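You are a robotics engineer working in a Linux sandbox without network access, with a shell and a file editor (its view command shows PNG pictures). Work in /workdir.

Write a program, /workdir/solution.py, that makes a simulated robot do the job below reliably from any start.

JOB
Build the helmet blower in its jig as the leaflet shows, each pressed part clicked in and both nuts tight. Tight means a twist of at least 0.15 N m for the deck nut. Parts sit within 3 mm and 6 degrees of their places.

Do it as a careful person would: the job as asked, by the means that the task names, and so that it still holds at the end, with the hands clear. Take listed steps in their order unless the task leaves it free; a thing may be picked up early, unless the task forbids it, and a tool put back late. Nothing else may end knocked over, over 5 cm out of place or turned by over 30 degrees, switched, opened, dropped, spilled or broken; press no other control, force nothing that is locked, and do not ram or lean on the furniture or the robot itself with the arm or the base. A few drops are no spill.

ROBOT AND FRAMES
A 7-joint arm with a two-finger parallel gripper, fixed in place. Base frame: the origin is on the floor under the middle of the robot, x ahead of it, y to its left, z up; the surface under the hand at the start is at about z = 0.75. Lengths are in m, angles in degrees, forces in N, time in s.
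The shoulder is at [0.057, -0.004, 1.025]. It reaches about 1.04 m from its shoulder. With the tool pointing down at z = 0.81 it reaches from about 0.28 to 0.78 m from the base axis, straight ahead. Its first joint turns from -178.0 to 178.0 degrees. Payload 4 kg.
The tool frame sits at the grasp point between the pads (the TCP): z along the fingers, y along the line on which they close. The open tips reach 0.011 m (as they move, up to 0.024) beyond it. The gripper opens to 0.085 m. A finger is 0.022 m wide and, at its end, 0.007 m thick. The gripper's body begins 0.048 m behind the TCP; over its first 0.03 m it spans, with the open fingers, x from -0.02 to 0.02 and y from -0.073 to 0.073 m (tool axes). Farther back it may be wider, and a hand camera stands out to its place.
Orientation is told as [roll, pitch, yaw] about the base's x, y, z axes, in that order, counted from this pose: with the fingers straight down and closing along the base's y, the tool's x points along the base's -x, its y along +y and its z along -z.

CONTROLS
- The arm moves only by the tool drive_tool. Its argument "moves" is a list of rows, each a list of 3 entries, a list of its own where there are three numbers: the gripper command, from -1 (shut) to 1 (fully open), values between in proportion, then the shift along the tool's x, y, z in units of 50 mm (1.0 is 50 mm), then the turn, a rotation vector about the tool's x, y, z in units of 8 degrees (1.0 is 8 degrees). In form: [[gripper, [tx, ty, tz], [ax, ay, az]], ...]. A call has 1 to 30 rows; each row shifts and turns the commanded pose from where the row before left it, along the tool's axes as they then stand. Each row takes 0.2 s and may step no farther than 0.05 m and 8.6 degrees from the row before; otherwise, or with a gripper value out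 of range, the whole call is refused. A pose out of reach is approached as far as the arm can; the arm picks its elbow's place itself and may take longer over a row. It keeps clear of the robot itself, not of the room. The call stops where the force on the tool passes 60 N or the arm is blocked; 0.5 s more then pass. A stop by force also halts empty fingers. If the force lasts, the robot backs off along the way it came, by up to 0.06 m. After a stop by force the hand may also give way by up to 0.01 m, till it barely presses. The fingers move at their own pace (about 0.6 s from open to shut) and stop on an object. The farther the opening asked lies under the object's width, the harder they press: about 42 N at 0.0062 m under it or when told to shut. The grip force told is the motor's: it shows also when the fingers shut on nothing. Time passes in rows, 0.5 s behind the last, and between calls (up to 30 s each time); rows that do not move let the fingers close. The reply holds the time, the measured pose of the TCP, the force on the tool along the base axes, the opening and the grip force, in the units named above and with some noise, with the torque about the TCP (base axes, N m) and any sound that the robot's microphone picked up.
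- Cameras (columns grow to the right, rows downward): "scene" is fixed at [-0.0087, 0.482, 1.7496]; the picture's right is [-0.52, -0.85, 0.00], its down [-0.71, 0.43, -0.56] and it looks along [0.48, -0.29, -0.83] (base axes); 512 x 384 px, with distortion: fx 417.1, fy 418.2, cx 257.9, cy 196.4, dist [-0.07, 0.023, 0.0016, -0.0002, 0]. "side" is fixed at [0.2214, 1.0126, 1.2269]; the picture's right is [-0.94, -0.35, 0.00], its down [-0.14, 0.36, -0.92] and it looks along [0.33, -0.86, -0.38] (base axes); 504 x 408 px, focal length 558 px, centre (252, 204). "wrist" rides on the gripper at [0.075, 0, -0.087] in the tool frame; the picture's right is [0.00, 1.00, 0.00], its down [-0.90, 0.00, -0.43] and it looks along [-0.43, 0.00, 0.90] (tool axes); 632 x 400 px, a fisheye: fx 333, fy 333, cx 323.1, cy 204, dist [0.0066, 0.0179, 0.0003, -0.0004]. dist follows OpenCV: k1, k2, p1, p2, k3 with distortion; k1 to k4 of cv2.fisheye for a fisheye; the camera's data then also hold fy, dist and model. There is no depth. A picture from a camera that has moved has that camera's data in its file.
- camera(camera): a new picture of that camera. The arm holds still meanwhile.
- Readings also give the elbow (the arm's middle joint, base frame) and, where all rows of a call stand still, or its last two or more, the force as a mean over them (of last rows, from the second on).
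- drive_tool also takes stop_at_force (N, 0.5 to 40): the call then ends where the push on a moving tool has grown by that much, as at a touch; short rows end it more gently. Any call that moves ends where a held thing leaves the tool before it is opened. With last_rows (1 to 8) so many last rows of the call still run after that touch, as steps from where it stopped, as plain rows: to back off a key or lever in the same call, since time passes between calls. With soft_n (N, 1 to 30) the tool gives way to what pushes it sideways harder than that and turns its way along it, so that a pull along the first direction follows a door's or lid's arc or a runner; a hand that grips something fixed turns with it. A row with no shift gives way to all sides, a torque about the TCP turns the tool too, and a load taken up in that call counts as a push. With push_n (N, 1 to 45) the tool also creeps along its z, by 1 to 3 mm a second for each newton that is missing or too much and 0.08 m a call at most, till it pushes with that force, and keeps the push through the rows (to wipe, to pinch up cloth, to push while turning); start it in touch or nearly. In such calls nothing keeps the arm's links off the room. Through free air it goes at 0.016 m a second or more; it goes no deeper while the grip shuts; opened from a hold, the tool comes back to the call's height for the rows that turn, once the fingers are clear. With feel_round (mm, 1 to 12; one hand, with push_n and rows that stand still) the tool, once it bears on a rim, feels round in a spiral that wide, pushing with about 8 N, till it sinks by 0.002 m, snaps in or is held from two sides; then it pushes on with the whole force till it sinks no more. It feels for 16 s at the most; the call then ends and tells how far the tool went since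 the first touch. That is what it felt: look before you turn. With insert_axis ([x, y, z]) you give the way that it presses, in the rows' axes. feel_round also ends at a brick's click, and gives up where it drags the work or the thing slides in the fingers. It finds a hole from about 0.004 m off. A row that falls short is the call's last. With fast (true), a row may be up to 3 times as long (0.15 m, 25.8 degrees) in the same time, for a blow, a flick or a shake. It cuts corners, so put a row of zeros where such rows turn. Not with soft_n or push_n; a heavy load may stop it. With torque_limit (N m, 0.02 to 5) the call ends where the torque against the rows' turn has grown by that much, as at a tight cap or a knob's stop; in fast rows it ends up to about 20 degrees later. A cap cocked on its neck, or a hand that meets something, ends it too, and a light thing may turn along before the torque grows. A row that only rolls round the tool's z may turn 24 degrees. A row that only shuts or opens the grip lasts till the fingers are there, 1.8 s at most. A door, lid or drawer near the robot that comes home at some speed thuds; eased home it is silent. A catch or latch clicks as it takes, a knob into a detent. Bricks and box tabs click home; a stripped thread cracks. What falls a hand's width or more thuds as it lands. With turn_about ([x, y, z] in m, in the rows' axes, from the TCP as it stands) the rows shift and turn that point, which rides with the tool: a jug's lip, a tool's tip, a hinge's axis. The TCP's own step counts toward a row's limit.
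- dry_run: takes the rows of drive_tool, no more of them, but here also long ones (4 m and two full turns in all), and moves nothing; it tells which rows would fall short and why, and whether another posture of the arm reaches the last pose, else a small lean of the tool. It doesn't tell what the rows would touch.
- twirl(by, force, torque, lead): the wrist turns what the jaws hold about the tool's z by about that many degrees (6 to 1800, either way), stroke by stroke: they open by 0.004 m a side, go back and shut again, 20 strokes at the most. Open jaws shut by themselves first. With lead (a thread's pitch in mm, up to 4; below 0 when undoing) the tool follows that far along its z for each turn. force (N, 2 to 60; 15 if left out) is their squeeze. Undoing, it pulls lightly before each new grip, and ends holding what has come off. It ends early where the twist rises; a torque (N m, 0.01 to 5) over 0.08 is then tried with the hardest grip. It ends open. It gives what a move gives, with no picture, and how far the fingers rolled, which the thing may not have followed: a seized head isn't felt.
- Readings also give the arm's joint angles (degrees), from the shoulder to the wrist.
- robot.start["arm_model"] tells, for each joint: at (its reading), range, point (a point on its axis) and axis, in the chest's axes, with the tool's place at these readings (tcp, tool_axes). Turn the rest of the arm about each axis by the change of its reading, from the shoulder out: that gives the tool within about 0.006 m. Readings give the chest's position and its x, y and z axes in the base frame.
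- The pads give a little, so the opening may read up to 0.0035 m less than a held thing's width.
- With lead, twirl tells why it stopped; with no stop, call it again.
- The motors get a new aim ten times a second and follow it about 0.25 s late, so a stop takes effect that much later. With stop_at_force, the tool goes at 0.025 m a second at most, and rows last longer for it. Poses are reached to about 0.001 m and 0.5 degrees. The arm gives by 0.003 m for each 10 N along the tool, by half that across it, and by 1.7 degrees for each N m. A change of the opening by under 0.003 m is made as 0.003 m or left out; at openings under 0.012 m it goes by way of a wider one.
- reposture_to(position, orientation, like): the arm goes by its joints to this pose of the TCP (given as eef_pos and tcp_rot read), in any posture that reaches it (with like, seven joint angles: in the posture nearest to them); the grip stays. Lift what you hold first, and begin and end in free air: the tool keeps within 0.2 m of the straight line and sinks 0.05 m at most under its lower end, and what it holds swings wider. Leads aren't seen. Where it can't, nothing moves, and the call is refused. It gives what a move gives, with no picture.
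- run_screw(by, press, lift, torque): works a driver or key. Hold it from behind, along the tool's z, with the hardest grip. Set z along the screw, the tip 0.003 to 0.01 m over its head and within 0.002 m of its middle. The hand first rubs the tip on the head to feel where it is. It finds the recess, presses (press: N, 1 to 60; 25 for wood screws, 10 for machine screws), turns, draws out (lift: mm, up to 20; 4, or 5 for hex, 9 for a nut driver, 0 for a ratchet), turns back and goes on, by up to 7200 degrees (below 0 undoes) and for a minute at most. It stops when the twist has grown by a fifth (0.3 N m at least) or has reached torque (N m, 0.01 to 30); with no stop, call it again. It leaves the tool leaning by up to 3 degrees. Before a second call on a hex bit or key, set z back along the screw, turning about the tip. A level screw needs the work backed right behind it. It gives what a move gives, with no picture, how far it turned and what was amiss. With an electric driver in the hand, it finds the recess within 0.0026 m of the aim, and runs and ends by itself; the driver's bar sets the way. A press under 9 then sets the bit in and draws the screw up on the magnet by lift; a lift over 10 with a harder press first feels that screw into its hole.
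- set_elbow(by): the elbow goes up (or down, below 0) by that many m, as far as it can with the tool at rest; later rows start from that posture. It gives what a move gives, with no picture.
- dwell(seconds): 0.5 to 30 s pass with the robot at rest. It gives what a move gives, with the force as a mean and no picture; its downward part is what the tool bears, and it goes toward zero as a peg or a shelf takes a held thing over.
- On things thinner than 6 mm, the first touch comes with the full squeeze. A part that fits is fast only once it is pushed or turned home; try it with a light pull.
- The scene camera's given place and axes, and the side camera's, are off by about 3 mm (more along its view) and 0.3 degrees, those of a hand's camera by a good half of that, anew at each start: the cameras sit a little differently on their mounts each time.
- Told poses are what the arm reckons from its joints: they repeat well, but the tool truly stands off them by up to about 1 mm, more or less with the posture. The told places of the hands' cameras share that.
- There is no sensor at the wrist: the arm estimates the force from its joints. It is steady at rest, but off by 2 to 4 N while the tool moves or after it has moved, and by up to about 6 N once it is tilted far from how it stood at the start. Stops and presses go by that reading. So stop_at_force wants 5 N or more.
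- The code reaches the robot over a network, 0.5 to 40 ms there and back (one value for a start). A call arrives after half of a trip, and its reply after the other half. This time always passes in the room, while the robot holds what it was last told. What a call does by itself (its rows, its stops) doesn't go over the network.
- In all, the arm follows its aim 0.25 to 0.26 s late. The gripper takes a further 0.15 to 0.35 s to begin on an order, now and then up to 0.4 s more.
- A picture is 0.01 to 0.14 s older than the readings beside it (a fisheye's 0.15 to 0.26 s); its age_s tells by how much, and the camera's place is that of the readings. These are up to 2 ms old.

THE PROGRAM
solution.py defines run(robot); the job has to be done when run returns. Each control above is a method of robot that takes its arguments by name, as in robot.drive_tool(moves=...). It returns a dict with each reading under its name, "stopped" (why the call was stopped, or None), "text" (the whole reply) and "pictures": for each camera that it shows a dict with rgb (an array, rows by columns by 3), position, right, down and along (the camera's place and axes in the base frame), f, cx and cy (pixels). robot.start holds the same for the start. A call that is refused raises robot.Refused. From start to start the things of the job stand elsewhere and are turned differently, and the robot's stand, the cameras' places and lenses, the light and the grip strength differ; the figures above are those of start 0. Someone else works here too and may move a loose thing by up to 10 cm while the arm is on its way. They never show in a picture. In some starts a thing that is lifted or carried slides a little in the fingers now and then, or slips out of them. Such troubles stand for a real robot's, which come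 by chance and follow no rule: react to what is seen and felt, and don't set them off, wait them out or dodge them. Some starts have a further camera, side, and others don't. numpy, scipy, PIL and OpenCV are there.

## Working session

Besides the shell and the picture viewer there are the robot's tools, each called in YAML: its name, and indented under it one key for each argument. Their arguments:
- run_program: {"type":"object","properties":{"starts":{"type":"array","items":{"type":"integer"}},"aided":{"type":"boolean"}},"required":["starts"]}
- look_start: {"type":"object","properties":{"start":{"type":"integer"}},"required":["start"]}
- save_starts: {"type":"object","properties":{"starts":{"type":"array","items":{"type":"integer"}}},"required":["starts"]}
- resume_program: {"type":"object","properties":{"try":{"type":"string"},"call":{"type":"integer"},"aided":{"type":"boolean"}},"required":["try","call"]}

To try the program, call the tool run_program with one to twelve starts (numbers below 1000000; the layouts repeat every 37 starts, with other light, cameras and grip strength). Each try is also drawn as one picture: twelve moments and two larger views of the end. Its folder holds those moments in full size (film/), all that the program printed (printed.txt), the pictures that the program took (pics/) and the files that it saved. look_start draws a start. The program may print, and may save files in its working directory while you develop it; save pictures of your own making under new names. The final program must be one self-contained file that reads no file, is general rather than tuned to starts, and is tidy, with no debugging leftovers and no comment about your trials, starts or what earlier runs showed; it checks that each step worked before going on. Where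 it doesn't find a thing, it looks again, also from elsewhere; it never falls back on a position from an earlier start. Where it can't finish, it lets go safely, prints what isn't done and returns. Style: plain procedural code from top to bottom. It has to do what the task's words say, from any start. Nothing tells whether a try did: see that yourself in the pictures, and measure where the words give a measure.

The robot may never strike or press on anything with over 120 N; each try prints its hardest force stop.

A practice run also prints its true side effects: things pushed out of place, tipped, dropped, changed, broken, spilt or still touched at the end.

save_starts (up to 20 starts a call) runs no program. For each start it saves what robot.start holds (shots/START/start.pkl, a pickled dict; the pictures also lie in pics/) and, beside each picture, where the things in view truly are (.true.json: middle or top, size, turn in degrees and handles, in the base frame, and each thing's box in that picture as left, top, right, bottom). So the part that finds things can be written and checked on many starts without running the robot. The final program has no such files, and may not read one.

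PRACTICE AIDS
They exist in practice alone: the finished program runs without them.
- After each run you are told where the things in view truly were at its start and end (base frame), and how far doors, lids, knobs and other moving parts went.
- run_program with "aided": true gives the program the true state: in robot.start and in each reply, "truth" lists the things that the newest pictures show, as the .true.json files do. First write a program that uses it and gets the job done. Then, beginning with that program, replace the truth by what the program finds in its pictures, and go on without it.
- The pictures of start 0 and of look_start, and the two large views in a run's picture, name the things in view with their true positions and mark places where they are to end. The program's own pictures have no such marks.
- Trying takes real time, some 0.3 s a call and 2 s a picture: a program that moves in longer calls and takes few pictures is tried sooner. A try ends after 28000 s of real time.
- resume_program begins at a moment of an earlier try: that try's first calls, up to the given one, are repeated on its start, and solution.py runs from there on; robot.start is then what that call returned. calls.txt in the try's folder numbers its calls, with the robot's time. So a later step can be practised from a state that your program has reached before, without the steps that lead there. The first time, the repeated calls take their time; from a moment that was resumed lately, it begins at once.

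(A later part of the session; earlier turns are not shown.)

```bash
cd /workdir && cat src/10_geometry.py src/20_models.py src/30_arm.py
```

```text
import functools
import itertools
import types

import cv2
import numpy as np
from scipy.spatial.transform import Rotation

MM = 0.001
UP = np.array([0.0, 0.0, 1.0])
BENCH_HEIGHT = 0.75


# ---------------------------------------------------------------- poses (4 x 4, base frame, m)

def pose(p=(0, 0, 0), R=None):
    T = np.eye(4)
    T[:3, 3] = p
    if R is not None:
        T[:3, :3] = R
    return T


def shift(x=0.0, y=0.0, z=0.0):
    return pose((x, y, z))


def turn(axis, degrees):
    """A turn about 'x', 'y' or 'z'."""
    T = np.eye(4)
    i, j = {"x": (1, 2), "y": (2, 0), "z": (0, 1)}[axis]
    T[i, i] = T[j, j] = np.cos(np.radians(degrees))
    T[j, i] = np.sin(np.radians(degrees))
    T[i, j] = -T[j, i]
    return T


def twist(v):
    """The pose of a shift (m) and a rotation vector (radians)."""
    return pose(v[:3], Rotation.from_rotvec(v[3:]).as_matrix())


def untwist(T):
    return np.r_[T[:3, 3], Rotation.from_matrix(T[:3, :3]).as_rotvec()]


def inv(T):
    return pose(-T[:3, :3].T @ T[:3, 3], T[:3, :3].T)


def apply(T, points):
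    return np.asarray(points) @ T[:3, :3].T + T[:3, 3]


def norm(v):
    return np.sqrt(np.sum(np.square(v), axis=-1))


def unit(v):
    return v / (norm(v)[..., None] + 1e-12)


def wrap(degrees):
    return (degrees + 180.0) % 360.0 - 180.0


def heading(v):
    return np.degrees(np.arctan2(v[1], v[0]))


def angle_between(a, b):
    return np.degrees(np.arccos(np.clip(np.dot(unit(a), unit(b)), -1, 1)))


# ---------------------------------------------------------------- shapes

def box(dx, dy, z0, z1, at=(0, 0), corner=0.0, wall=0.0):
    """An upright prism with rounded corners, hollow if it has a wall. Sizes are given in mm."""
    return np.array([at[0], at[1], z0, z1, dx / 2, dy / 2, corner, wall]) * MM


def rod(diameter, z0, z1, at=(0, 0), wall=0.0):
    return box(diameter, diameter, z0, z1, at, diameter / 2, wall)


def outline(prism, inset, step):
    """Points round a prism's section, and the outward normals there."""
    x, y, _, _, hx, hy, corner, _ = prism
    r = max(corner - inset, 0.0)
    a, b = hx - inset - r, hy - inset - r
    points, normals = [], []
    for quarter, (sx, sy) in enumerate(((1, 1), (-1, 1), (-1, -1), (1, -1))):
        n = int(np.ceil(r * np.pi / 2 / step)) + 1 if r > 1e-6 else 0
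        angles = (quarter + (np.arange(n) + 0.5) / max(n, 1)) * np.pi / 2
        arc = np.c_[np.cos(angles), np.sin(angles)]
        points.append([x + sx * a, y + sy * b] + r * arc)
        normals.append(arc)
        side = np.array([(0, 1), (-1, 0), (0, -1), (1, 0)][quarter], float)
        half, out = (a, b + r) if quarter % 2 == 0 else (b, a + r)
        n = int(round(2 * half / step))
        along = ((np.arange(n) + 0.5) / max(n, 1) * 2 - 1) * half
        points.append([x, y] + side * out + along[:, None] * [-side[1], side[0]])
        normals.append(np.tile(side, (n, 1)))
    return np.vstack(points), np.vstack(normals)


def section_distance(prism, x, y):
    """Signed distance in the plane from a prism's outer outline."""
    qx = np.abs(x - prism[0]) - prism[4] + prism[6]
    qy = np.abs(y - prism[1]) - prism[5] + prism[6]
    return np.hypot(np.maximum(qx, 0), np.maximum(qy, 0)) + np.minimum(np.maximum(qx, qy), 0) - prism[6]


def distance(solids, points):
    """Signed distance of points from a set of prisms, in the prisms' frame."""
    best = np.full(points.shape[:-1], np.inf)
    for prism in solids:
        d = section_distance(prism, points[..., 0], points[..., 1])
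        if prism[7]:
            d = np.abs(d + prism[7] / 2) - prism[7] / 2
        h = np.maximum(prism[2] - points[..., 2], points[..., 2] - prism[3])
        best = np.minimum(best, np.hypot(np.maximum(d, 0), np.maximum(h, 0)) + np.minimum(np.maximum(d, h), 0))
    return best


def hidden(solids, points, eye, margin=-0.15 * MM):
    """Which points the prisms hide from the eye; all in the prisms' frame."""
    out = np.zeros(len(points), bool)
    if not len(solids) or not len(points):
        return out
    way = eye - points
    way[np.abs(way) < 1e-9] = 1e-9
    s = np.asarray(solids)
    low = np.c_[s[:, 0] - s[:, 4], s[:, 1] - s[:, 5], s[:, 2]] - margin
    high = np.c_[s[:, 0] + s[:, 4], s[:, 1] + s[:, 5], s[:, 3]] + margin
    ta, tb = (low[:, None] - points) / way, (high[:, None] - points) / way
    t0 = np.maximum(np.minimum(ta, tb).max(2), 0)
    t1 = np.minimum(np.maximum(ta, tb).min(2), 1)
    k, i = np.nonzero(t0 < t1)
    t = t0[k, i] + np.linspace(0, 1, 7)[:, None] * (t1[k, i] - t0[k, i])
    d = section_distance(s[k].T, points[i, 0] + t * way[i, 0], points[i, 1] + t * way[i, 1])
    out[i[(d.min(0) < margin) & ((s[k, 7] == 0) | (d.max(0) > -s[k, 7] - margin))]] = True
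    return out


def line_samples(a, b, step):
    n = max(1, int(round(norm(b - a) / step)))
    points = a + ((np.arange(n) + 0.5) / n)[:, None] * (b - a)
    return points, np.tile(unit(b - a), (n, 1))


def shape(drawn, holes=(), lines=(), plain=(), bulk=(), step=2.0):
    """A thing's model. drawn: prisms whose edges show; holes: rims on a face; lines: further edges (mm);
    plain: prisms that hide things but show no edges; bulk: prisms that only the hand has to keep clear of."""
    step *= MM
    edges = [line_samples(np.array(a) * MM, np.array(b) * MM, step) for a, b in lines]
    rims = [(p, 0.0, p[2:4]) for p in drawn] + [(p, p[7], p[2:4]) for p in drawn if p[7]]
    for prism, inset, heights in rims + [(p, 0.0, p[3:4]) for p in holes]:
        xy, n = outline(prism, inset, step)
        for z in heights:
            edges.append((np.c_[xy, np.full(len(xy), z)], np.c_[-n[:, 1], n[:, 0], np.zeros(len(xy))]))
        if prism[6] <= inset and len(heights) == 2:
            for sx, sy in itertools.product((-1, 1), repeat=2):
                c = prism[:2] + [sx * (prism[4] - inset), sy * (prism[5] - inset)]
                edges.append(line_samples(np.r_[c, prism[2]], np.r_[c, prism[3]], step))
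    room = list(drawn) + list(plain) + list(bulk)
    skin = []
    for prism in room:
        xy = outline(prism, 0.0, max(4 * MM, prism[4] / 8))[0]
        for z in np.linspace(prism[2], prism[3], 2 + int((prism[3] - prism[2]) / 0.012)):
            skin.append(np.c_[xy, np.full(len(xy), z)])
    skin = np.vstack(skin)
    middle = (skin.min(0) + skin.max(0)) / 2
    weight = np.average([[0, 0, p[2:4].mean()] for p in room], 0, [p[4] * p[5] * (p[3] - p[2]) for p in room])
    return dict(points=np.vstack([e[0] for e in edges]), tangents=np.vstack([e[1] for e in edges]),
                rounded=[p for p in drawn if p[6] > 0], solids=list(drawn) + list(plain), room=room,
                step=step, skin=skin, middle=middle, weight=weight, reach=norm(skin - middle).max())


def filled(model):
    """The room that a thing takes up, with its hollows."""
    return [np.r_[prism[:7], 0] for prism in model["room"]]


def visible_edges(model, eye):
    """The points and tangents of the edges and outlines that an eye sees, in the model's frame."""
    edges = [(model["points"], model["tangents"])]
    for x, y, z0, z1, hx, hy, r, _ in model["rounded"]:
        for sx, sy in itertools.product((-1, 1), repeat=2):
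            cx, cy = x + sx * (hx - r), y + sy * (hy - r)
            far = np.hypot(eye[0] - cx, eye[1] - cy)
            if far > r * 1.05:
                for side in (-1, 1):
                    a = np.arctan2(eye[1] - cy, eye[0] - cx) + side * np.arccos(r / far)
                    if np.cos(a) * sx > 0 and np.sin(a) * sy > 0:
                        c = [cx + r * np.cos(a), cy + r * np.sin(a)]
                        edges.append(line_samples(np.array(c + [z0]), np.array(c + [z1]), model["step"]))
    points, tangents = np.vstack([e[0] for e in edges]), np.vstack([e[1] for e in edges])
    keep = ~hidden(model["solids"], points, eye) & (np.abs((unit(eye - points) * tangents).sum(1)) < 0.97)
    return points[keep], tangents[keep]


# ---------------------------------------------------------------- the parts (mm, z up from the foot)

def strokes(corners, copies=1):
    """The lines through these corners, repeated round the z axis."""
    lines = []
    for k in range(copies):
        c = apply(turn("z", 360 / copies * k), corners)
        lines += list(zip(c, c[1:]))
    return lines


FAN_BLADES = strokes([(9, 3.1, 1.4), (27.1, 3.1, 1.4), (27.1, -3.1, 9.9), (9, -3.1, 9.9)], 7)
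GUARD_RIBS = [line for y in (-1.7, 1.7) for line in strokes(
    [(25.6 * np.cos(a), y, 18.8 + 16.2 * np.sin(a)) for a in np.radians([10, 30, 45, 60, 75])], 8)]
FILTER_PANELS = strokes([(6.2, -30, 6), (6.2, 30, 6), (6.2, 30, 42), (6.2, -30, 42), (6.2, -30, 6)], 2)

CORNERS = [(70, 47), (-70, 47), (70, -47), (-70, -47)]
STUDS = [(52, 0), (-52, 0)]
SLOTS = [(71, 0), (-71, 0)]
TIMER_AT, CUTOUT_AT = (30, -44), (-30, -44)
FLOOR, RIM, DECK_TOP = 4.0, 18.0, 62.0

SHAPES = {
    "base": shape([box(170, 124.2, 0, RIM, corner=12.5, wall=3.3), rod(37, FLOOR, 11.8, wall=3.3),
                   box(27.8, 25.8, FLOOR, 11.8, TIMER_AT, wall=2.55), box(29.7, 19.8, FLOOR, 11.8, CUTOUT_AT, wall=2.55)]
                  + [box(17.9, 75.8, FLOOR, 16, at, wall=2.55) for at in SLOTS]
                  + [rod(5.5, FLOOR, 71, at) for at in STUDS]
                  + [box(101.5, 9.6, 0, 11.6, (0, y)) for y in (-65.7, 65.7)]
                  + [box(9.6, 31.8, 0, 11.6, (x, 0)) for x in (-90.7, 90.7)],
                  plain=[box(169, 123, 0, FLOOR, corner=12.5)], step=3.5),
    "motor": shape([rod(29.2, 0, 28), rod(5, 28, 41.5)], step=1.5),
    "fan": shape([rod(18, 0, 20.3)], lines=FAN_BLADES, plain=[rod(16, 20, 21.5)], bulk=[rod(54.5, 0.5, 10.5)], step=1.5),
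    "filter": shape([box(11.8, 69.5, 0, 47.7)], lines=FILTER_PANELS),
    "timer": shape([box(21.4, 19.6, 0, 39.8), rod(5.8, 39.8, 68.8)], step=1.5),
    "cutout": shape([box(23.4, 13.6, 0, 27.7)], step=1.5),
    "deck": shape([box(170.3, 124.2, 0, 44, corner=12.6), rod(50, 44, 59, wall=4.1)]
                  + [rod(6.6, 44, 53, at) for at in CORNERS],
                  holes=[rod(6.2, 0, 44, at) for at in STUDS] + [rod(6.6, 0, 44, TIMER_AT), rod(31, 0, 44)], step=3.0),
    "nut": shape([rod(22, 0, 12)], holes=[rod(5.2, 0, 12), rod(5.2, 0, 0)], step=1.2),
    "wheel": shape([rod(22.9, 0, 10.2)], holes=[rod(19.9, 0, 13.7)], plain=[rod(19.5, 10, 13.6)], step=1.2),
    "heater": shape([rod(41.5, 0, 30, wall=6.2)], step=1.5),
    "duct": shape([rod(57, 0, 90, wall=3.25)]),
    "guard": shape([rod(56.6, 7.7, 18.8, wall=7), rod(49.4, 0, 7.7, wall=3.4)], lines=GUARD_RIBS,
                   plain=[rod(43.4, 2, 17, wall=0.9)], bulk=[rod(48, 18, 27), rod(36, 27, 33), rod(20, 33, 36.5)], step=1.5),
    "prop": shape([rod(13.1, 0, 71), rod(17.6, 75.5, 80.4)], holes=[rod(10, 0, 85.2)],
                  plain=[rod(13, 71, 82), rod(9.5, 82, 85)], step=1.5),
}

# Each kind's hue (degrees; None for greys), the turn about its axis after which it looks the same (0: any),
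# whether it is the same upside down, and the ways it may rest: the usual ones, then those after a fall.
UPRIGHT, FLAT, EDGE, INVERTED = np.eye(4), turn("y", 90) @ turn("z", 90), turn("y", 90), turn("y", 180)
KINDS = {name: types.SimpleNamespace(hue=hue, spin=spin, flips=flips, rests=rests) for name, hue, spin, flips, *rests in (
    ("deck", None, 360, False, [UPRIGHT]),
    ("duct", 185, 0, True, [UPRIGHT, FLAT]),
    ("prop", 46, 0, False, [UPRIGHT], [FLAT]),
    ("filter", None, 180, True, [UPRIGHT, EDGE], [FLAT]),
    ("heater", None, 0, True, [UPRIGHT], [FLAT]),
    ("guard", None, 45, False, [UPRIGHT]),
    ("fan", None, 360 / 7, False, [UPRIGHT], [INVERTED]),
    ("timer", 221, 180, False, [UPRIGHT, FLAT, EDGE]),
    ("cutout", 1, 180, True, [UPRIGHT, FLAT, EDGE]),
    ("wheel", 24, 0, False, [UPRIGHT], [FLAT, INVERTED]),
    ("motor", None, 0, False, [UPRIGHT, FLAT]),
    ("nut", None, 0, True, [UPRIGHT], [FLAT]))}

# The bench round the jig, in the jig's frame: x along the mat, y away from the robot, z up from the mat.
MAT, BLOWER = box(882, 165, -6, 0), box(162, 116, 0, DECK_TOP, corner=9)
FILTER_STANDS = shape([box(17.6, 75.8, 0, 9.5, (x, 40), wall=2.5) for x in (135, 180)], step=5)
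BENCH = [(np.eye(4), shape([MAT], plain=[box(1250, 460, -40, -6, (0, -95)), box(1250, 500, -40, -12, (0, 385))], step=5)),
         (np.eye(4), FILTER_STANDS),
         (shift(-0.408, 0.102, -0.006) @ turn("x", -30), shape([box(430, 10, 0, 310, (0, 5))], step=20)),
         (np.eye(4), shape([rod(76, -10, 52, (205, 158)), box(50, 60, -10, 22, (265, 150)),
                            box(100, 180, -10, 4, (330, 185)), box(230, 180, -10, 12, (530, 200)),
                            rod(290, -10, 290, (215, 385)), box(150, 200, -10, 140, (-75, 390)),
                            box(260, 260, -10, 200, (540, 410))], step=20))]


# ---------------------------------------------------------------- the hand (tool frame)

WIDEST = 0.085
CAMERA_AT = np.array([0.075, 0.0, -0.087])


def fingertip(opening):
    """How far the tips stand out beyond the TCP at this opening."""
    return np.sqrt(0.0575 ** 2 - (opening / 2 - 0.0057) ** 2) - 0.033


def link(a, b, width, thickness):
    d = b - a
    return (shift(0, *a * MM) @ turn("x", -np.degrees(np.arctan2(*d))),
            [box(width, thickness, -0.3 * thickness, norm(d) + 0.3 * thickness)])


def fingers(opening):
    """The two finger linkages as (pose, prisms)."""
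    half, tip = opening / MM / 2, fingertip(opening) / MM
    root, pivot = np.array([13.2, -77.5]), np.array([half + 7.5, tip - 44.5])
    swing = np.arctan2(37, 44) - np.arctan2(*(pivot - root))
    outer = pivot + [18, -6.5]
    crank = np.array([30.6, -83.5]) + 31.7 * np.array([np.cos(swing - 0.12), np.sin(swing - 0.12)])
    out = [(np.eye(4), [box(22, 7, tip - 37.5, tip, (0, s * (half + 3.5))) for s in (1, -1)]
            + [box(15, 7, tip - 42, tip - 10, (0, s * (half + 10))) for s in (1, -1)])]
    for m in (np.array([1, 1]), np.array([-1, 1])):
        out += [link(m * pivot, m * outer, 27, 12), link(m * root, m * pivot, 39, 12), link(m * outer, m * crank, 27, 11)]
    return out


HAND_BODY = [(np.eye(4), [box(28, 40, -100, -49), box(32, 80, -100, -62), rod(76, -140, -100),
                          box(24, 30, -122, -83, (-41, 0)), box(50, 96, -166, -141, (55, 0)), rod(92, -320, -140)]),
             (pose(CAMERA_AT) @ turn("y", -25.5), [box(28, 28, -27, 1)])]


def surface(bodies, step):
    """Points on the sides and lower ends of the hand's prisms."""
    out = []
    for T, prisms in bodies:
        for p in prisms:
            xy = np.vstack([outline(p, 0.0, step)[0], p[:2] + (p[4:6] - 0.3 * p[6]) * [(1, 1), (1, -1), (-1, 1), (-1, -1)]])
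            out += [apply(T, np.c_[xy, np.full(len(xy), z)]) for z in np.linspace(p[2], p[3], 2 + int((p[3] - p[2]) / step))]
            for inset in np.arange(step, min(p[4:6]), step):
                xy = outline(p, inset, step)[0]
                out.append(apply(T, np.c_[xy, np.full(len(xy), p[3])]))
    return np.vstack(out)


@functools.lru_cache(maxsize=None)
def hand_points(opening_mm):
    linkage = fingers(opening_mm * MM)
    return np.vstack([surface(linkage[:1], 3 * MM), surface(linkage[1:], 6 * MM), surface(HAND_BODY, 10 * MM)])


# ---------------------------------------------------------------- the arm

# What the program knows: the last reading, the commanded pose and opening, the jig, the parts, what is held,
# and the catches heard to click in during this step less those heard to pop out.
S = types.SimpleNamespace()
DOWN = pose(R=np.diag([-1.0, 1.0, -1.0]))
GIVE = 0.55 * MM  # how far the tool stays behind its aim for each newton that it pushes with


class Trouble(Exception):
    """A step went wrong in a way that asks for a new look and another try."""


class Stuck(Exception):
    """The job can not go on."""


def take_reading(reply):
    S.reply = reply
    S.tool = pose(reply["eef_pos"], Rotation.from_euler("xyz", reply["tcp_rot"], degrees=True).as_matrix()) @ DOWN
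    S.width = reply["gripper_width"]
    for line in reply["text"].splitlines():
        if line.startswith("heard"):
            S.clicks += line.count("snap") + line.count("click") - line.count("pop")
    return reply


def begin(robot):
    S.robot, S.clicks = robot, 0
    take_reading(robot.start)
    S.aim, S.opening = S.tool, WIDEST
    arm = robot.start["arm_model"]
    point = np.array(arm["point"])
    S.shoulder = np.r_[point[0, :2], point[1, 2]] + robot.start["chest position"]
    S.upper_arm, S.forearm = norm(point[3] - point[1]), norm(point[5] - point[3])
    S.hand_length = norm(arm["tcp"] - point[5])
    S.mount = np.eye(4)
    S.jig, S.held, S.hold = None, None, None
    S.parts, S.mistaken, S.grasps_tried = [], [], []


def azimuth(p):
    return heading(p[:2] - S.shoulder[:2])


def lean_and_wrist(T):
    """A tool pose as its lean from straight down (a rotation vector) and the wrist's turn in degrees,
    which is 0 with the camera on the side away from the robot."""
    axis = np.cross(-UP, T[:3, 2])
    lean = unit(axis) * np.arctan2(norm(axis), -T[2, 2])
    level = Rotation.from_rotvec(-lean).apply(T[:3, 0])
    return lean, wrap(heading(level) - azimuth(T[:3, 3]))


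def tool_at(p, wrist=0.0, lean=(0.0, 0.0, 0.0)):
    p = np.asarray(p, float)
    return twist(np.r_[p, lean]) @ turn("z", azimuth(p) + wrist + 180) @ DOWN


def strain(T):
    """0 for an easy pose of the arm, growing toward its limits, infinite beyond them."""
    to_wrist = T[:3, 3] - S.hand_length * T[:3, 2] - S.shoulder
    d, flat = norm(to_wrist), norm(to_wrist[:2])
    longest = S.upper_arm + S.forearm - 0.012
    if not 0.29 < d < longest or flat < 0.22:
        return np.inf
    droop = np.arccos((S.forearm ** 2 + d * d - S.upper_arm ** 2) / (2 * S.forearm * d))
    slope = np.arctan2(to_wrist[2], flat) - droop
    bend = angle_between(np.r_[to_wrist[:2] / flat * np.cos(slope), np.sin(slope)], T[:3, 2])
    lean, wrist = lean_and_wrist(T)
    widest = 165 - 0.8 * np.degrees(norm(lean))
    if bend > 110 or abs(wrist) > widest:
        return np.inf
    return (wrist / widest) ** 4 + max(0.0, d - longest + 0.02) / 0.02 + max(0.0, bend - 95) / 15


def between(a, b, step, spin):
    """Poses from a to b: a straight line, with the wrist turning the way that its joint allows."""
    (lean_a, wrist_a), (lean_b, wrist_b) = lean_and_wrist(a), lean_and_wrist(b)
    if abs(wrist_a - wrist_b) > 340:
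        wrist_b = wrist_a + wrap(wrist_b - wrist_a)
    yaw_a = azimuth(a[:3, 3]) + wrist_a
    yaw = wrap(azimuth(b[:3, 3]) - azimuth(a[:3, 3])) + wrist_b - wrist_a
    whole = np.degrees(norm(lean_b - lean_a)) + abs(yaw)
    n = max(1, int(np.ceil(max(norm(b[:3, 3] - a[:3, 3]) / step, whole / spin))))
    return [twist(np.r_[a[:3, 3] + f * (b[:3, 3] - a[:3, 3]), lean_a + f * (lean_b - lean_a)])
            @ turn("z", yaw_a + f * yaw + 180) @ DOWN for f in np.arange(1, n + 1) / n]


def row(step=np.eye(4)):
    v = untwist(step)
    return [float(np.clip(2 * S.opening / WIDEST - 1, -1, 1)), (v[:3] / 0.05).tolist(), (np.degrees(v[3:]) / 8).tolist()]


def drive(path, **options):
    """One call through these poses. Returns whether it ran to its end."""
    reply = take_reading(S.robot.drive_tool(moves=[row(inv(a) @ b) for a, b in zip([S.aim] + path, path)], **options))
    whole = not reply["stopped"] and "out of reach" not in reply["text"]
    if not whole:
        S.aim = S.tool
    elif "push_n" in options:
        S.aim = raised(S.tool, -GIVE * options["push_n"])
    else:
        S.aim = path[-1]
    return whole


def path_through(goals, step):
    path = [S.aim]
    for goal in goals:
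        path += between(path[-1], goal, step, 8.0)
    return path[1:]


def on_aim():
    miss = untwist(inv(S.aim) @ S.tool)
    return norm(miss[:3]) < 0.0015 and norm(miss[3:]) < np.radians(0.9)


def move(*goals, step=0.045, settle=0):
    """Drives through the goals in turn, in free air. Returns whether the tool got there."""
    for _ in range(3):
        path = path_through(goals, step) + [goals[-1]] * settle
        if not all(drive(path[i:i + 30]) for i in range(0, len(path), 30)):
            return False
        if not on_aim():
            drive([S.aim] * 2)
        if on_aim():
            S.aim = S.aim @ twist(0.25 * untwist(inv(S.aim) @ S.tool))
            return True
        log("miss", small(inv(S.aim) @ S.tool), S.reply["ft_force"])  #D
        S.aim, goals = S.tool, goals[-1:]
        if norm(S.reply["ft_force"]) > 9:
            break
    return False


def feel_toward(goal, force, step=0.0015):
    """Goes slowly toward the goal till something pushes back with that force. Returns whether something did."""
    path, way = path_through([goal], step) + [goal], unit(goal[:3, 3] - S.aim[:3, 3])
    met = not all(drive(path[i:i + 30], stop_at_force=force) for i in range(0, len(path), 30))
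    if "row's line" in S.reply["text"]:
        S.aim = shift(*way * (way @ (S.tool - goal)[:3, 3])) @ goal
    return met


def push_down(force):
    """Aims under where the tool stands, so that the arm's own give makes about that push."""
    goal = raised(S.aim, over(S.aim) - GIVE * force)
    drive(path_through([goal], 0.003) + [goal] * 2)


def roll(degrees):
    """Turns the tool about its own axis."""
    n = max(1, int(np.ceil(abs(degrees) / 23.9)))
    return drive([S.aim @ turn("z", degrees * k / n) for k in range(1, n + 1)])


def set_opening(opening):
    S.opening = min(max(opening, 0.0), WIDEST)
    drive([S.aim] * 3)


def raised(T, height):
    return shift(0, 0, height) @ T


def over(T):
    """How much higher than that pose the tool stands."""
    return S.tool[2, 3] - T[2, 3]
```

```bash
cd /workdir && cat src/40_vision.py src/45_search.py
```

```text
# ---------------------------------------------------------------- pictures

def project(view, points):
    """Pixels of points given in the camera's frame."""
    x, y, z = points[..., 0], points[..., 1], points[..., 2]
    k = view["dist"]
    if view["model"] == "fisheye":
        r = np.hypot(x, y) + 1e-12
        t = np.arctan2(r, z)
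        t2 = t * t
        s = t * (1 + t2 * (k[0] + t2 * (k[1] + t2 * (k[2] + t2 * k[3])))) / r
        a, b = x * s, y * s
    else:
        a, b = np.clip(x / np.maximum(z, 1e-3), -1.2, 1.2), np.clip(y / np.maximum(z, 1e-3), -1.2, 1.2)
        r2 = a * a + b * b
        s = 1 + r2 * (k[0] + r2 * (k[1] + r2 * k[4]))
        a, b = a * s + 2 * k[2] * a * b + k[3] * (r2 + 2 * a * a), b * s + k[2] * (r2 + 2 * b * b) + 2 * k[3] * a * b
    return np.stack([view["f"] * a + view["cx"], view["fy"] * b + view["cy"]], -1)


def softened(rgb):
    return cv2.GaussianBlur(16 * np.sqrt(np.asarray(rgb, np.float32)), (0, 0), 0.6)


def make_view(picture):
    view = {"fy": picture["f"], "dist": np.zeros(5), "model": "radial", **picture}
    axes = Rotation.from_matrix(np.array([picture["right"], picture["down"], picture["along"]], float).T)
    view["told"] = view["T"] = pose(picture["position"], axes.as_matrix())
    view["image"] = softened(picture["rgb"])
    view["grain"] = float(np.percentile(norm(np.diff(view["image"][::4], axis=1)), 40))
    view["hand"] = []
    return view


def bare(view):
    """A view without what was worked out from it, for keeping."""
    return {key: value for key, value in view.items() if key not in ("image", "maps", "hsv", "free", "new")}


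def look():
    """A picture from the wrist camera, with the camera's place corrected and the fingers' places noted."""
    view = make_view(S.robot.camera(camera="wrist")["pictures"]["wrist"])
    view["T"], view["tool"], view["time"] = view["told"] @ S.mount, S.tool, S.reply["t"]
    view["hand"] = [(S.tool @ T, prisms) for T, prisms in fingers(S.width)]
    return view


def sample(image, pixels):
    pixels = pixels.astype(np.float32)
    return cv2.remap(image, pixels[..., 0], pixels[..., 1], cv2.INTER_LINEAR, borderMode=cv2.BORDER_REPLICATE)


def in_sight(view, points, blockers):
    """Which points (base frame) lie in the picture with no finger or other thing in the way."""
    eye = view["T"][:3, 3]
    pixels = project(view, apply(inv(view["T"]), points))
    ok = np.all((pixels > 6) & (pixels < np.array(view["image"].shape[1::-1]) - 7), axis=1)
    nearer = points + 3 * MM * unit(eye - points)
    for T, prisms in view["hand"] + blockers:
        i = np.nonzero(ok)[0]
        back = inv(T)
        ok[i] = ~hidden(prisms, apply(back, nearer[i]), apply(back, eye), 1.0 * MM)
    return ok


def blockers_near(point, skip=()):
    return [(T, model["solids"]) for T, model in things(skip) + [(S.jig, FILTER_STANDS)]
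            if norm(apply(T, model["middle"]) - point) < model["reach"] + 0.15]


def things(skip=()):
    """Pose and model of all that stands on the bench, as far as it is known."""
    known = [part for part in S.parts if part.T is not None and part is not S.held and part.name not in skip]
    return [(part.T, SHAPES[part.kind]) for part in known]


# ---------------------------------------------------------------- fitting models to edges

def edges_in_view(model, T, view, blockers):
    points, tangents = visible_edges(model, apply(inv(T), view["T"][:3, 3]))
    ok = in_sight(view, apply(T, points), blockers)
    return points[ok], tangents[ok]


def share_in_sight(model, T, view, blockers):
    """How much of the edges that a model turns to the camera the view can show."""
    points = visible_edges(model, apply(inv(T), view["T"][:3, 3]))[0]
    return in_sight(view, apply(T, points), blockers).mean()


def nearest_edges(view, pixels, normals, span):
    """How far along its normal each pixel lies from an edge in the picture, and how clear that edge is."""
    s = np.arange(-span - 3, span + 3.01, 0.5)
    line = pixels[:, None] + s[None, :, None] * normals[:, None]
    side = np.c_[-normals[:, 1], normals[:, 0]][:, None]
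    profile = sum(sample(view["image"], line + o * side) for o in (-1.5, 0, 1.5)) / 3
    slope = norm(profile[:, 2:] - profile[:, :-2])
    mid = slope[:, 5:-5]
    sharp = np.maximum(mid - np.minimum(slope[:, :-10], slope[:, 10:]) - view["grain"], 0)
    merit = ((mid >= slope[:, 4:-6]) & (mid > slope[:, 6:-4])) * sharp / (sharp + 3) * np.exp(-(s[6:-6] / span) ** 2)
    i, k = np.arange(len(pixels)), merit.argmax(1)
    a, b, c = slope[i, k + 4], slope[i, k + 5], slope[i, k + 6]
    offset = s[k + 6] + np.clip(0.25 * (a - c) / np.minimum(a - 2 * b + c, -1e-6), -0.5, 0.5)
    return offset, (merit[i, k] > 0) * sharp[i, k] / (sharp[i, k] + 1.5)


def pixel_slopes(view, points, tangents):
    """For edge points in the base frame: their pixels, how these move with the points, and the edges' ways there."""
    pixels = project(view, apply(inv(view["T"]), points[:, None] + 1e-5 * np.eye(4, 3, -1)))
    slopes = (pixels[:, 1:] - pixels[:, :1]) / 1e-5
    return pixels[:, 0], slopes, unit(np.einsum("ni,nij->nj", tangents, slopes))


def edge_equations(view, points, tangents, span):
    """For edge points in the base frame: their misses in pixels, their weights, and the misses' gradients."""
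    pixels, slopes, along = pixel_slopes(view, points, tangents)
    normals = np.c_[-along[:, 1], along[:, 0]]
    return (*nearest_edges(view, pixels, normals, span), np.einsum("nij,nj->ni", slopes, normals))


def robust_step(A, miss, weight, prior, offset, span):
    x = np.zeros(A.shape[1])
    for _ in range(4):
        w = weight / (1 + ((miss - A @ x) / (0.3 * span)) ** 2)
        x = np.linalg.solve((A.T * w) @ A + np.diag(prior ** -2.0), (A.T * w) @ miss - offset * prior ** -2.0)
    return x


def leeway(shifts_mm, turns_degrees):
    return np.r_[np.broadcast_to(shifts_mm, 3) * MM, np.radians(np.broadcast_to(turns_degrees, 3))]


def borne_out(support, slopes):
    """The share of edges that have support, in the level direction where it is least and in all, averaged."""
    facing = (unit(slopes[:, :2]) @ [np.cos(np.arange(8) * np.pi / 8), np.sin(np.arange(8) * np.pi / 8)]) ** 4
    return (support.mean() + (support @ facing / (facing.sum(0) + 0.5)).min()) / 2


def fit(model, guess, views, prior, blockers=(), spans=(6, 4, 3, 2, 1.5, 1.5), axes=np.eye(3)):
    """Draws a model from a guessed pose onto the edges in the views; prior is its leeway along and about the axes.
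    Returns the pose and the share of the model's edges that the pictures bear out."""
    frame = pose(apply(guess, model["middle"]), axes)
    x, T, share = np.zeros(6), guess, 0.0
    for span in spans:
        rows = []
        for view in views:
            points, tangents = edges_in_view(model, T, view, list(blockers))
            if len(points) > 8:
                points = apply(T, points)
                miss, weight, slope = edge_equations(view, points, tangents @ T[:3, :3].T, span)
                arm = points - apply(T, model["middle"])
                rows.append(np.c_[slope @ axes, np.cross(arm, slope) @ axes, miss, weight])
        if not rows:
            return guess, 0.0
        rows = np.vstack(rows)
        step = robust_step(rows[:, :6], rows[:, 6], rows[:, 7] * min(1.0, 150 / len(rows)), prior, x, span)
        share = borne_out(rows[:, 7] * np.exp(-(rows[:, 6] - rows[:, :6] @ step) ** 2), rows[:, :3] @ axes.T)
        x += step
        T = frame @ twist(x) @ inv(frame) @ guess
    return T, share


def calibrate_camera(views, guess):
    """Finds the jig and the wrist camera's seat on its mount together, from several views of the base."""
    model, prior = SHAPES["base"], np.r_[leeway((20, 20, 0.3), (0.1, 0.1, 5)), leeway(2, 0.2)]
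    x, T = np.zeros(12), guess
    for span in (6, 5, 4, 3, 2, 1.5, 1.5):
        rows = []
        for view in views:
            view["T"] = view["told"] @ twist(x[6:])
            points, tangents = edges_in_view(model, T, view, [])
            points = apply(T, points)
            miss, weight, slope = edge_equations(view, points, tangents @ T[:3, :3].T, span)
            own, eye = view["T"][:3, :3], view["T"][:3, 3]
            rows.append(np.c_[slope, np.cross(points - T[:3, 3], slope),
                              -slope @ own, -np.cross(points - eye, slope) @ own, miss, weight])
        rows = np.vstack(rows)
        x += robust_step(rows[:, :12], rows[:, 12], rows[:, 13] * 500 / len(rows), prior, x, span)
        T = pose(guess[:3, 3] + x[:3], twist(x[:6])[:3, :3] @ guess[:3, :3])
    S.mount = twist(x[6:])
    for view in views:
        view["T"] = view["told"] @ S.mount
    return T


# ---------------------------------------------------------------- finding the jig

def guess_jig(view):
    """Where a view shows the long pale mat on the dark bench with the dark base at its middle: (score, pose)."""
    cell = 0.006
    u, v = np.meshgrid(np.arange(-1.1, 1.1, cell), np.arange(0.2, 0.85, cell))
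    grey = cv2.GaussianBlur(np.log(view["image"].mean(2) + 10), (0, 0), 0.7)

    def line(rise, length, du, dv):
        mean = cv2.blur(rise, (int(length[0] / cell) | 1, int(length[1] / cell) | 1))
        return np.roll(mean, (-round(dv / cell), -round(du / cell)), (0, 1))

    best = (-np.inf, None)
    for yaw in np.arange(0, 360, 1.5):
        frame = shift(*S.shoulder[:2], BENCH_HEIGHT + 0.006) @ turn("z", yaw)
        pixels = project(view, apply(inv(view["T"]) @ frame, np.dstack([u, v, 0 * u])))
        seen = np.all((pixels > 0) & (pixels < grey.shape[::-1]), axis=2)
        flat = np.where(seen, sample(grey, pixels), np.nan)
        rise_v, rise_u = (np.nan_to_num(np.clip((np.roll(flat, -1, a) - np.roll(flat, 1, a)) / 0.15, -1, 1)) for a in (0, 1))
        score = (2 * line(rise_v, (0.86, 0), 0, -0.083) - line(rise_v, (0.86, 0), 0, 0.083)
                 + 0.5 * (line(rise_u, (0, 0.15), -0.441, 0) - line(rise_u, (0, 0.15), 0.441, 0))
                 + 0.5 * (line(rise_u, (0, 0.11), 0.09, 0) - line(rise_u, (0, 0.11), -0.09, 0))
                 - line(np.abs(rise_v), (0.8, 0.08), 0, -0.16))
        score[(np.hypot(u, v) > 0.75) | (v < 0.3)] = -np.inf
        i = np.unravel_index(score.argmax(), score.shape)
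        if score[i] > best[0]:
            best = (score[i], frame @ shift(u[i], v[i]))
    return best


# ---------------------------------------------------------------- searching for a model near a guess

def gradients(view):
    """How clearly an edge runs through each pixel (0 to 1), and the direction of its normal."""
    smooth = cv2.GaussianBlur(view["image"], (0, 0), 0.7)
    gx, gy = cv2.Sobel(smooth, -1, 1, 0) / 8, cv2.Sobel(smooth, -1, 0, 1) / 8
    a, b = (gx * gx - gy * gy).sum(2), 2 * (gx * gy).sum(2)
    power = np.hypot(a, b)
    return power / (power + max(4.0, 8 * np.median(power))), np.arctan2(b, a) / 2


def direction_bins(along):
    return np.round(np.arctan2(along[:, 0], -along[:, 1]) / (np.pi / 8)).astype(int) % 8


def edge_maps(view):
    """How clearly an edge of each of eight directions runs through or right by each pixel."""
    if "maps" not in view:
        clear, direction = gradients(view)
        maps = [cv2.dilate(clear * np.cos(direction - k * np.pi / 8) ** 10, np.ones((3, 3))) for k in range(8)]
        view["maps"] = (255 * np.array([cv2.GaussianBlur(m.astype(np.float32), (0, 0), 0.7) for m in maps])).astype(np.uint8)
    return view["maps"]


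def slide(model, T, views, shifts, blockers=(), most=90):
    """How well the model's edges meet those of the views, for each shift of the pose T."""
    total, count = np.zeros(len(shifts)), 0.0
    for view in views:
        points, tangents = visible_edges(model, apply(inv(T), view["T"][:3, 3]))
        every = max(1, len(points) // most)
        points, tangents = apply(T, points[::every]), tangents[::every] @ T[:3, :3].T
        ok = in_sight(view, points, list(blockers))
        if not ok.any():
            continue
        pixels, slopes, along = pixel_slopes(view, points[ok], tangents[ok])
        maps = edge_maps(view)
        u, v = (np.clip(pixels[:, k, None] + slopes[..., k] @ shifts.T + 0.5, 0, maps.shape[2 - k] - 1).astype(int)
                for k in (0, 1))
        total += maps[direction_bins(along)[:, None], v, u].sum(0) / 255 / len(ok)
        count += ok.mean()
    return total / (count + 0.15)


def grid(radius, cell, height=0.0):
    """Shifts up to that far level and up to that far up and down."""
    level, upright = (np.arange(-np.ceil(far / cell), np.ceil(far / cell) + 1) * cell for far in (radius, height))
    return np.stack(np.meshgrid(level, level, upright, indexing="ij"), -1).reshape(-1, 3)


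def best_match(model, guesses, views, shifts, blockers=(), most=90):
    """Slides each guessed pose about and returns the outcomes as (score, pose), best first."""
    found = []
    for T in guesses:
        scores = slide(model, T, views, shifts, blockers, most)
        found.append((scores.max(), shift(*shifts[scores.argmax()]) @ T))
    return sorted(found, key=lambda item: -item[0])
```

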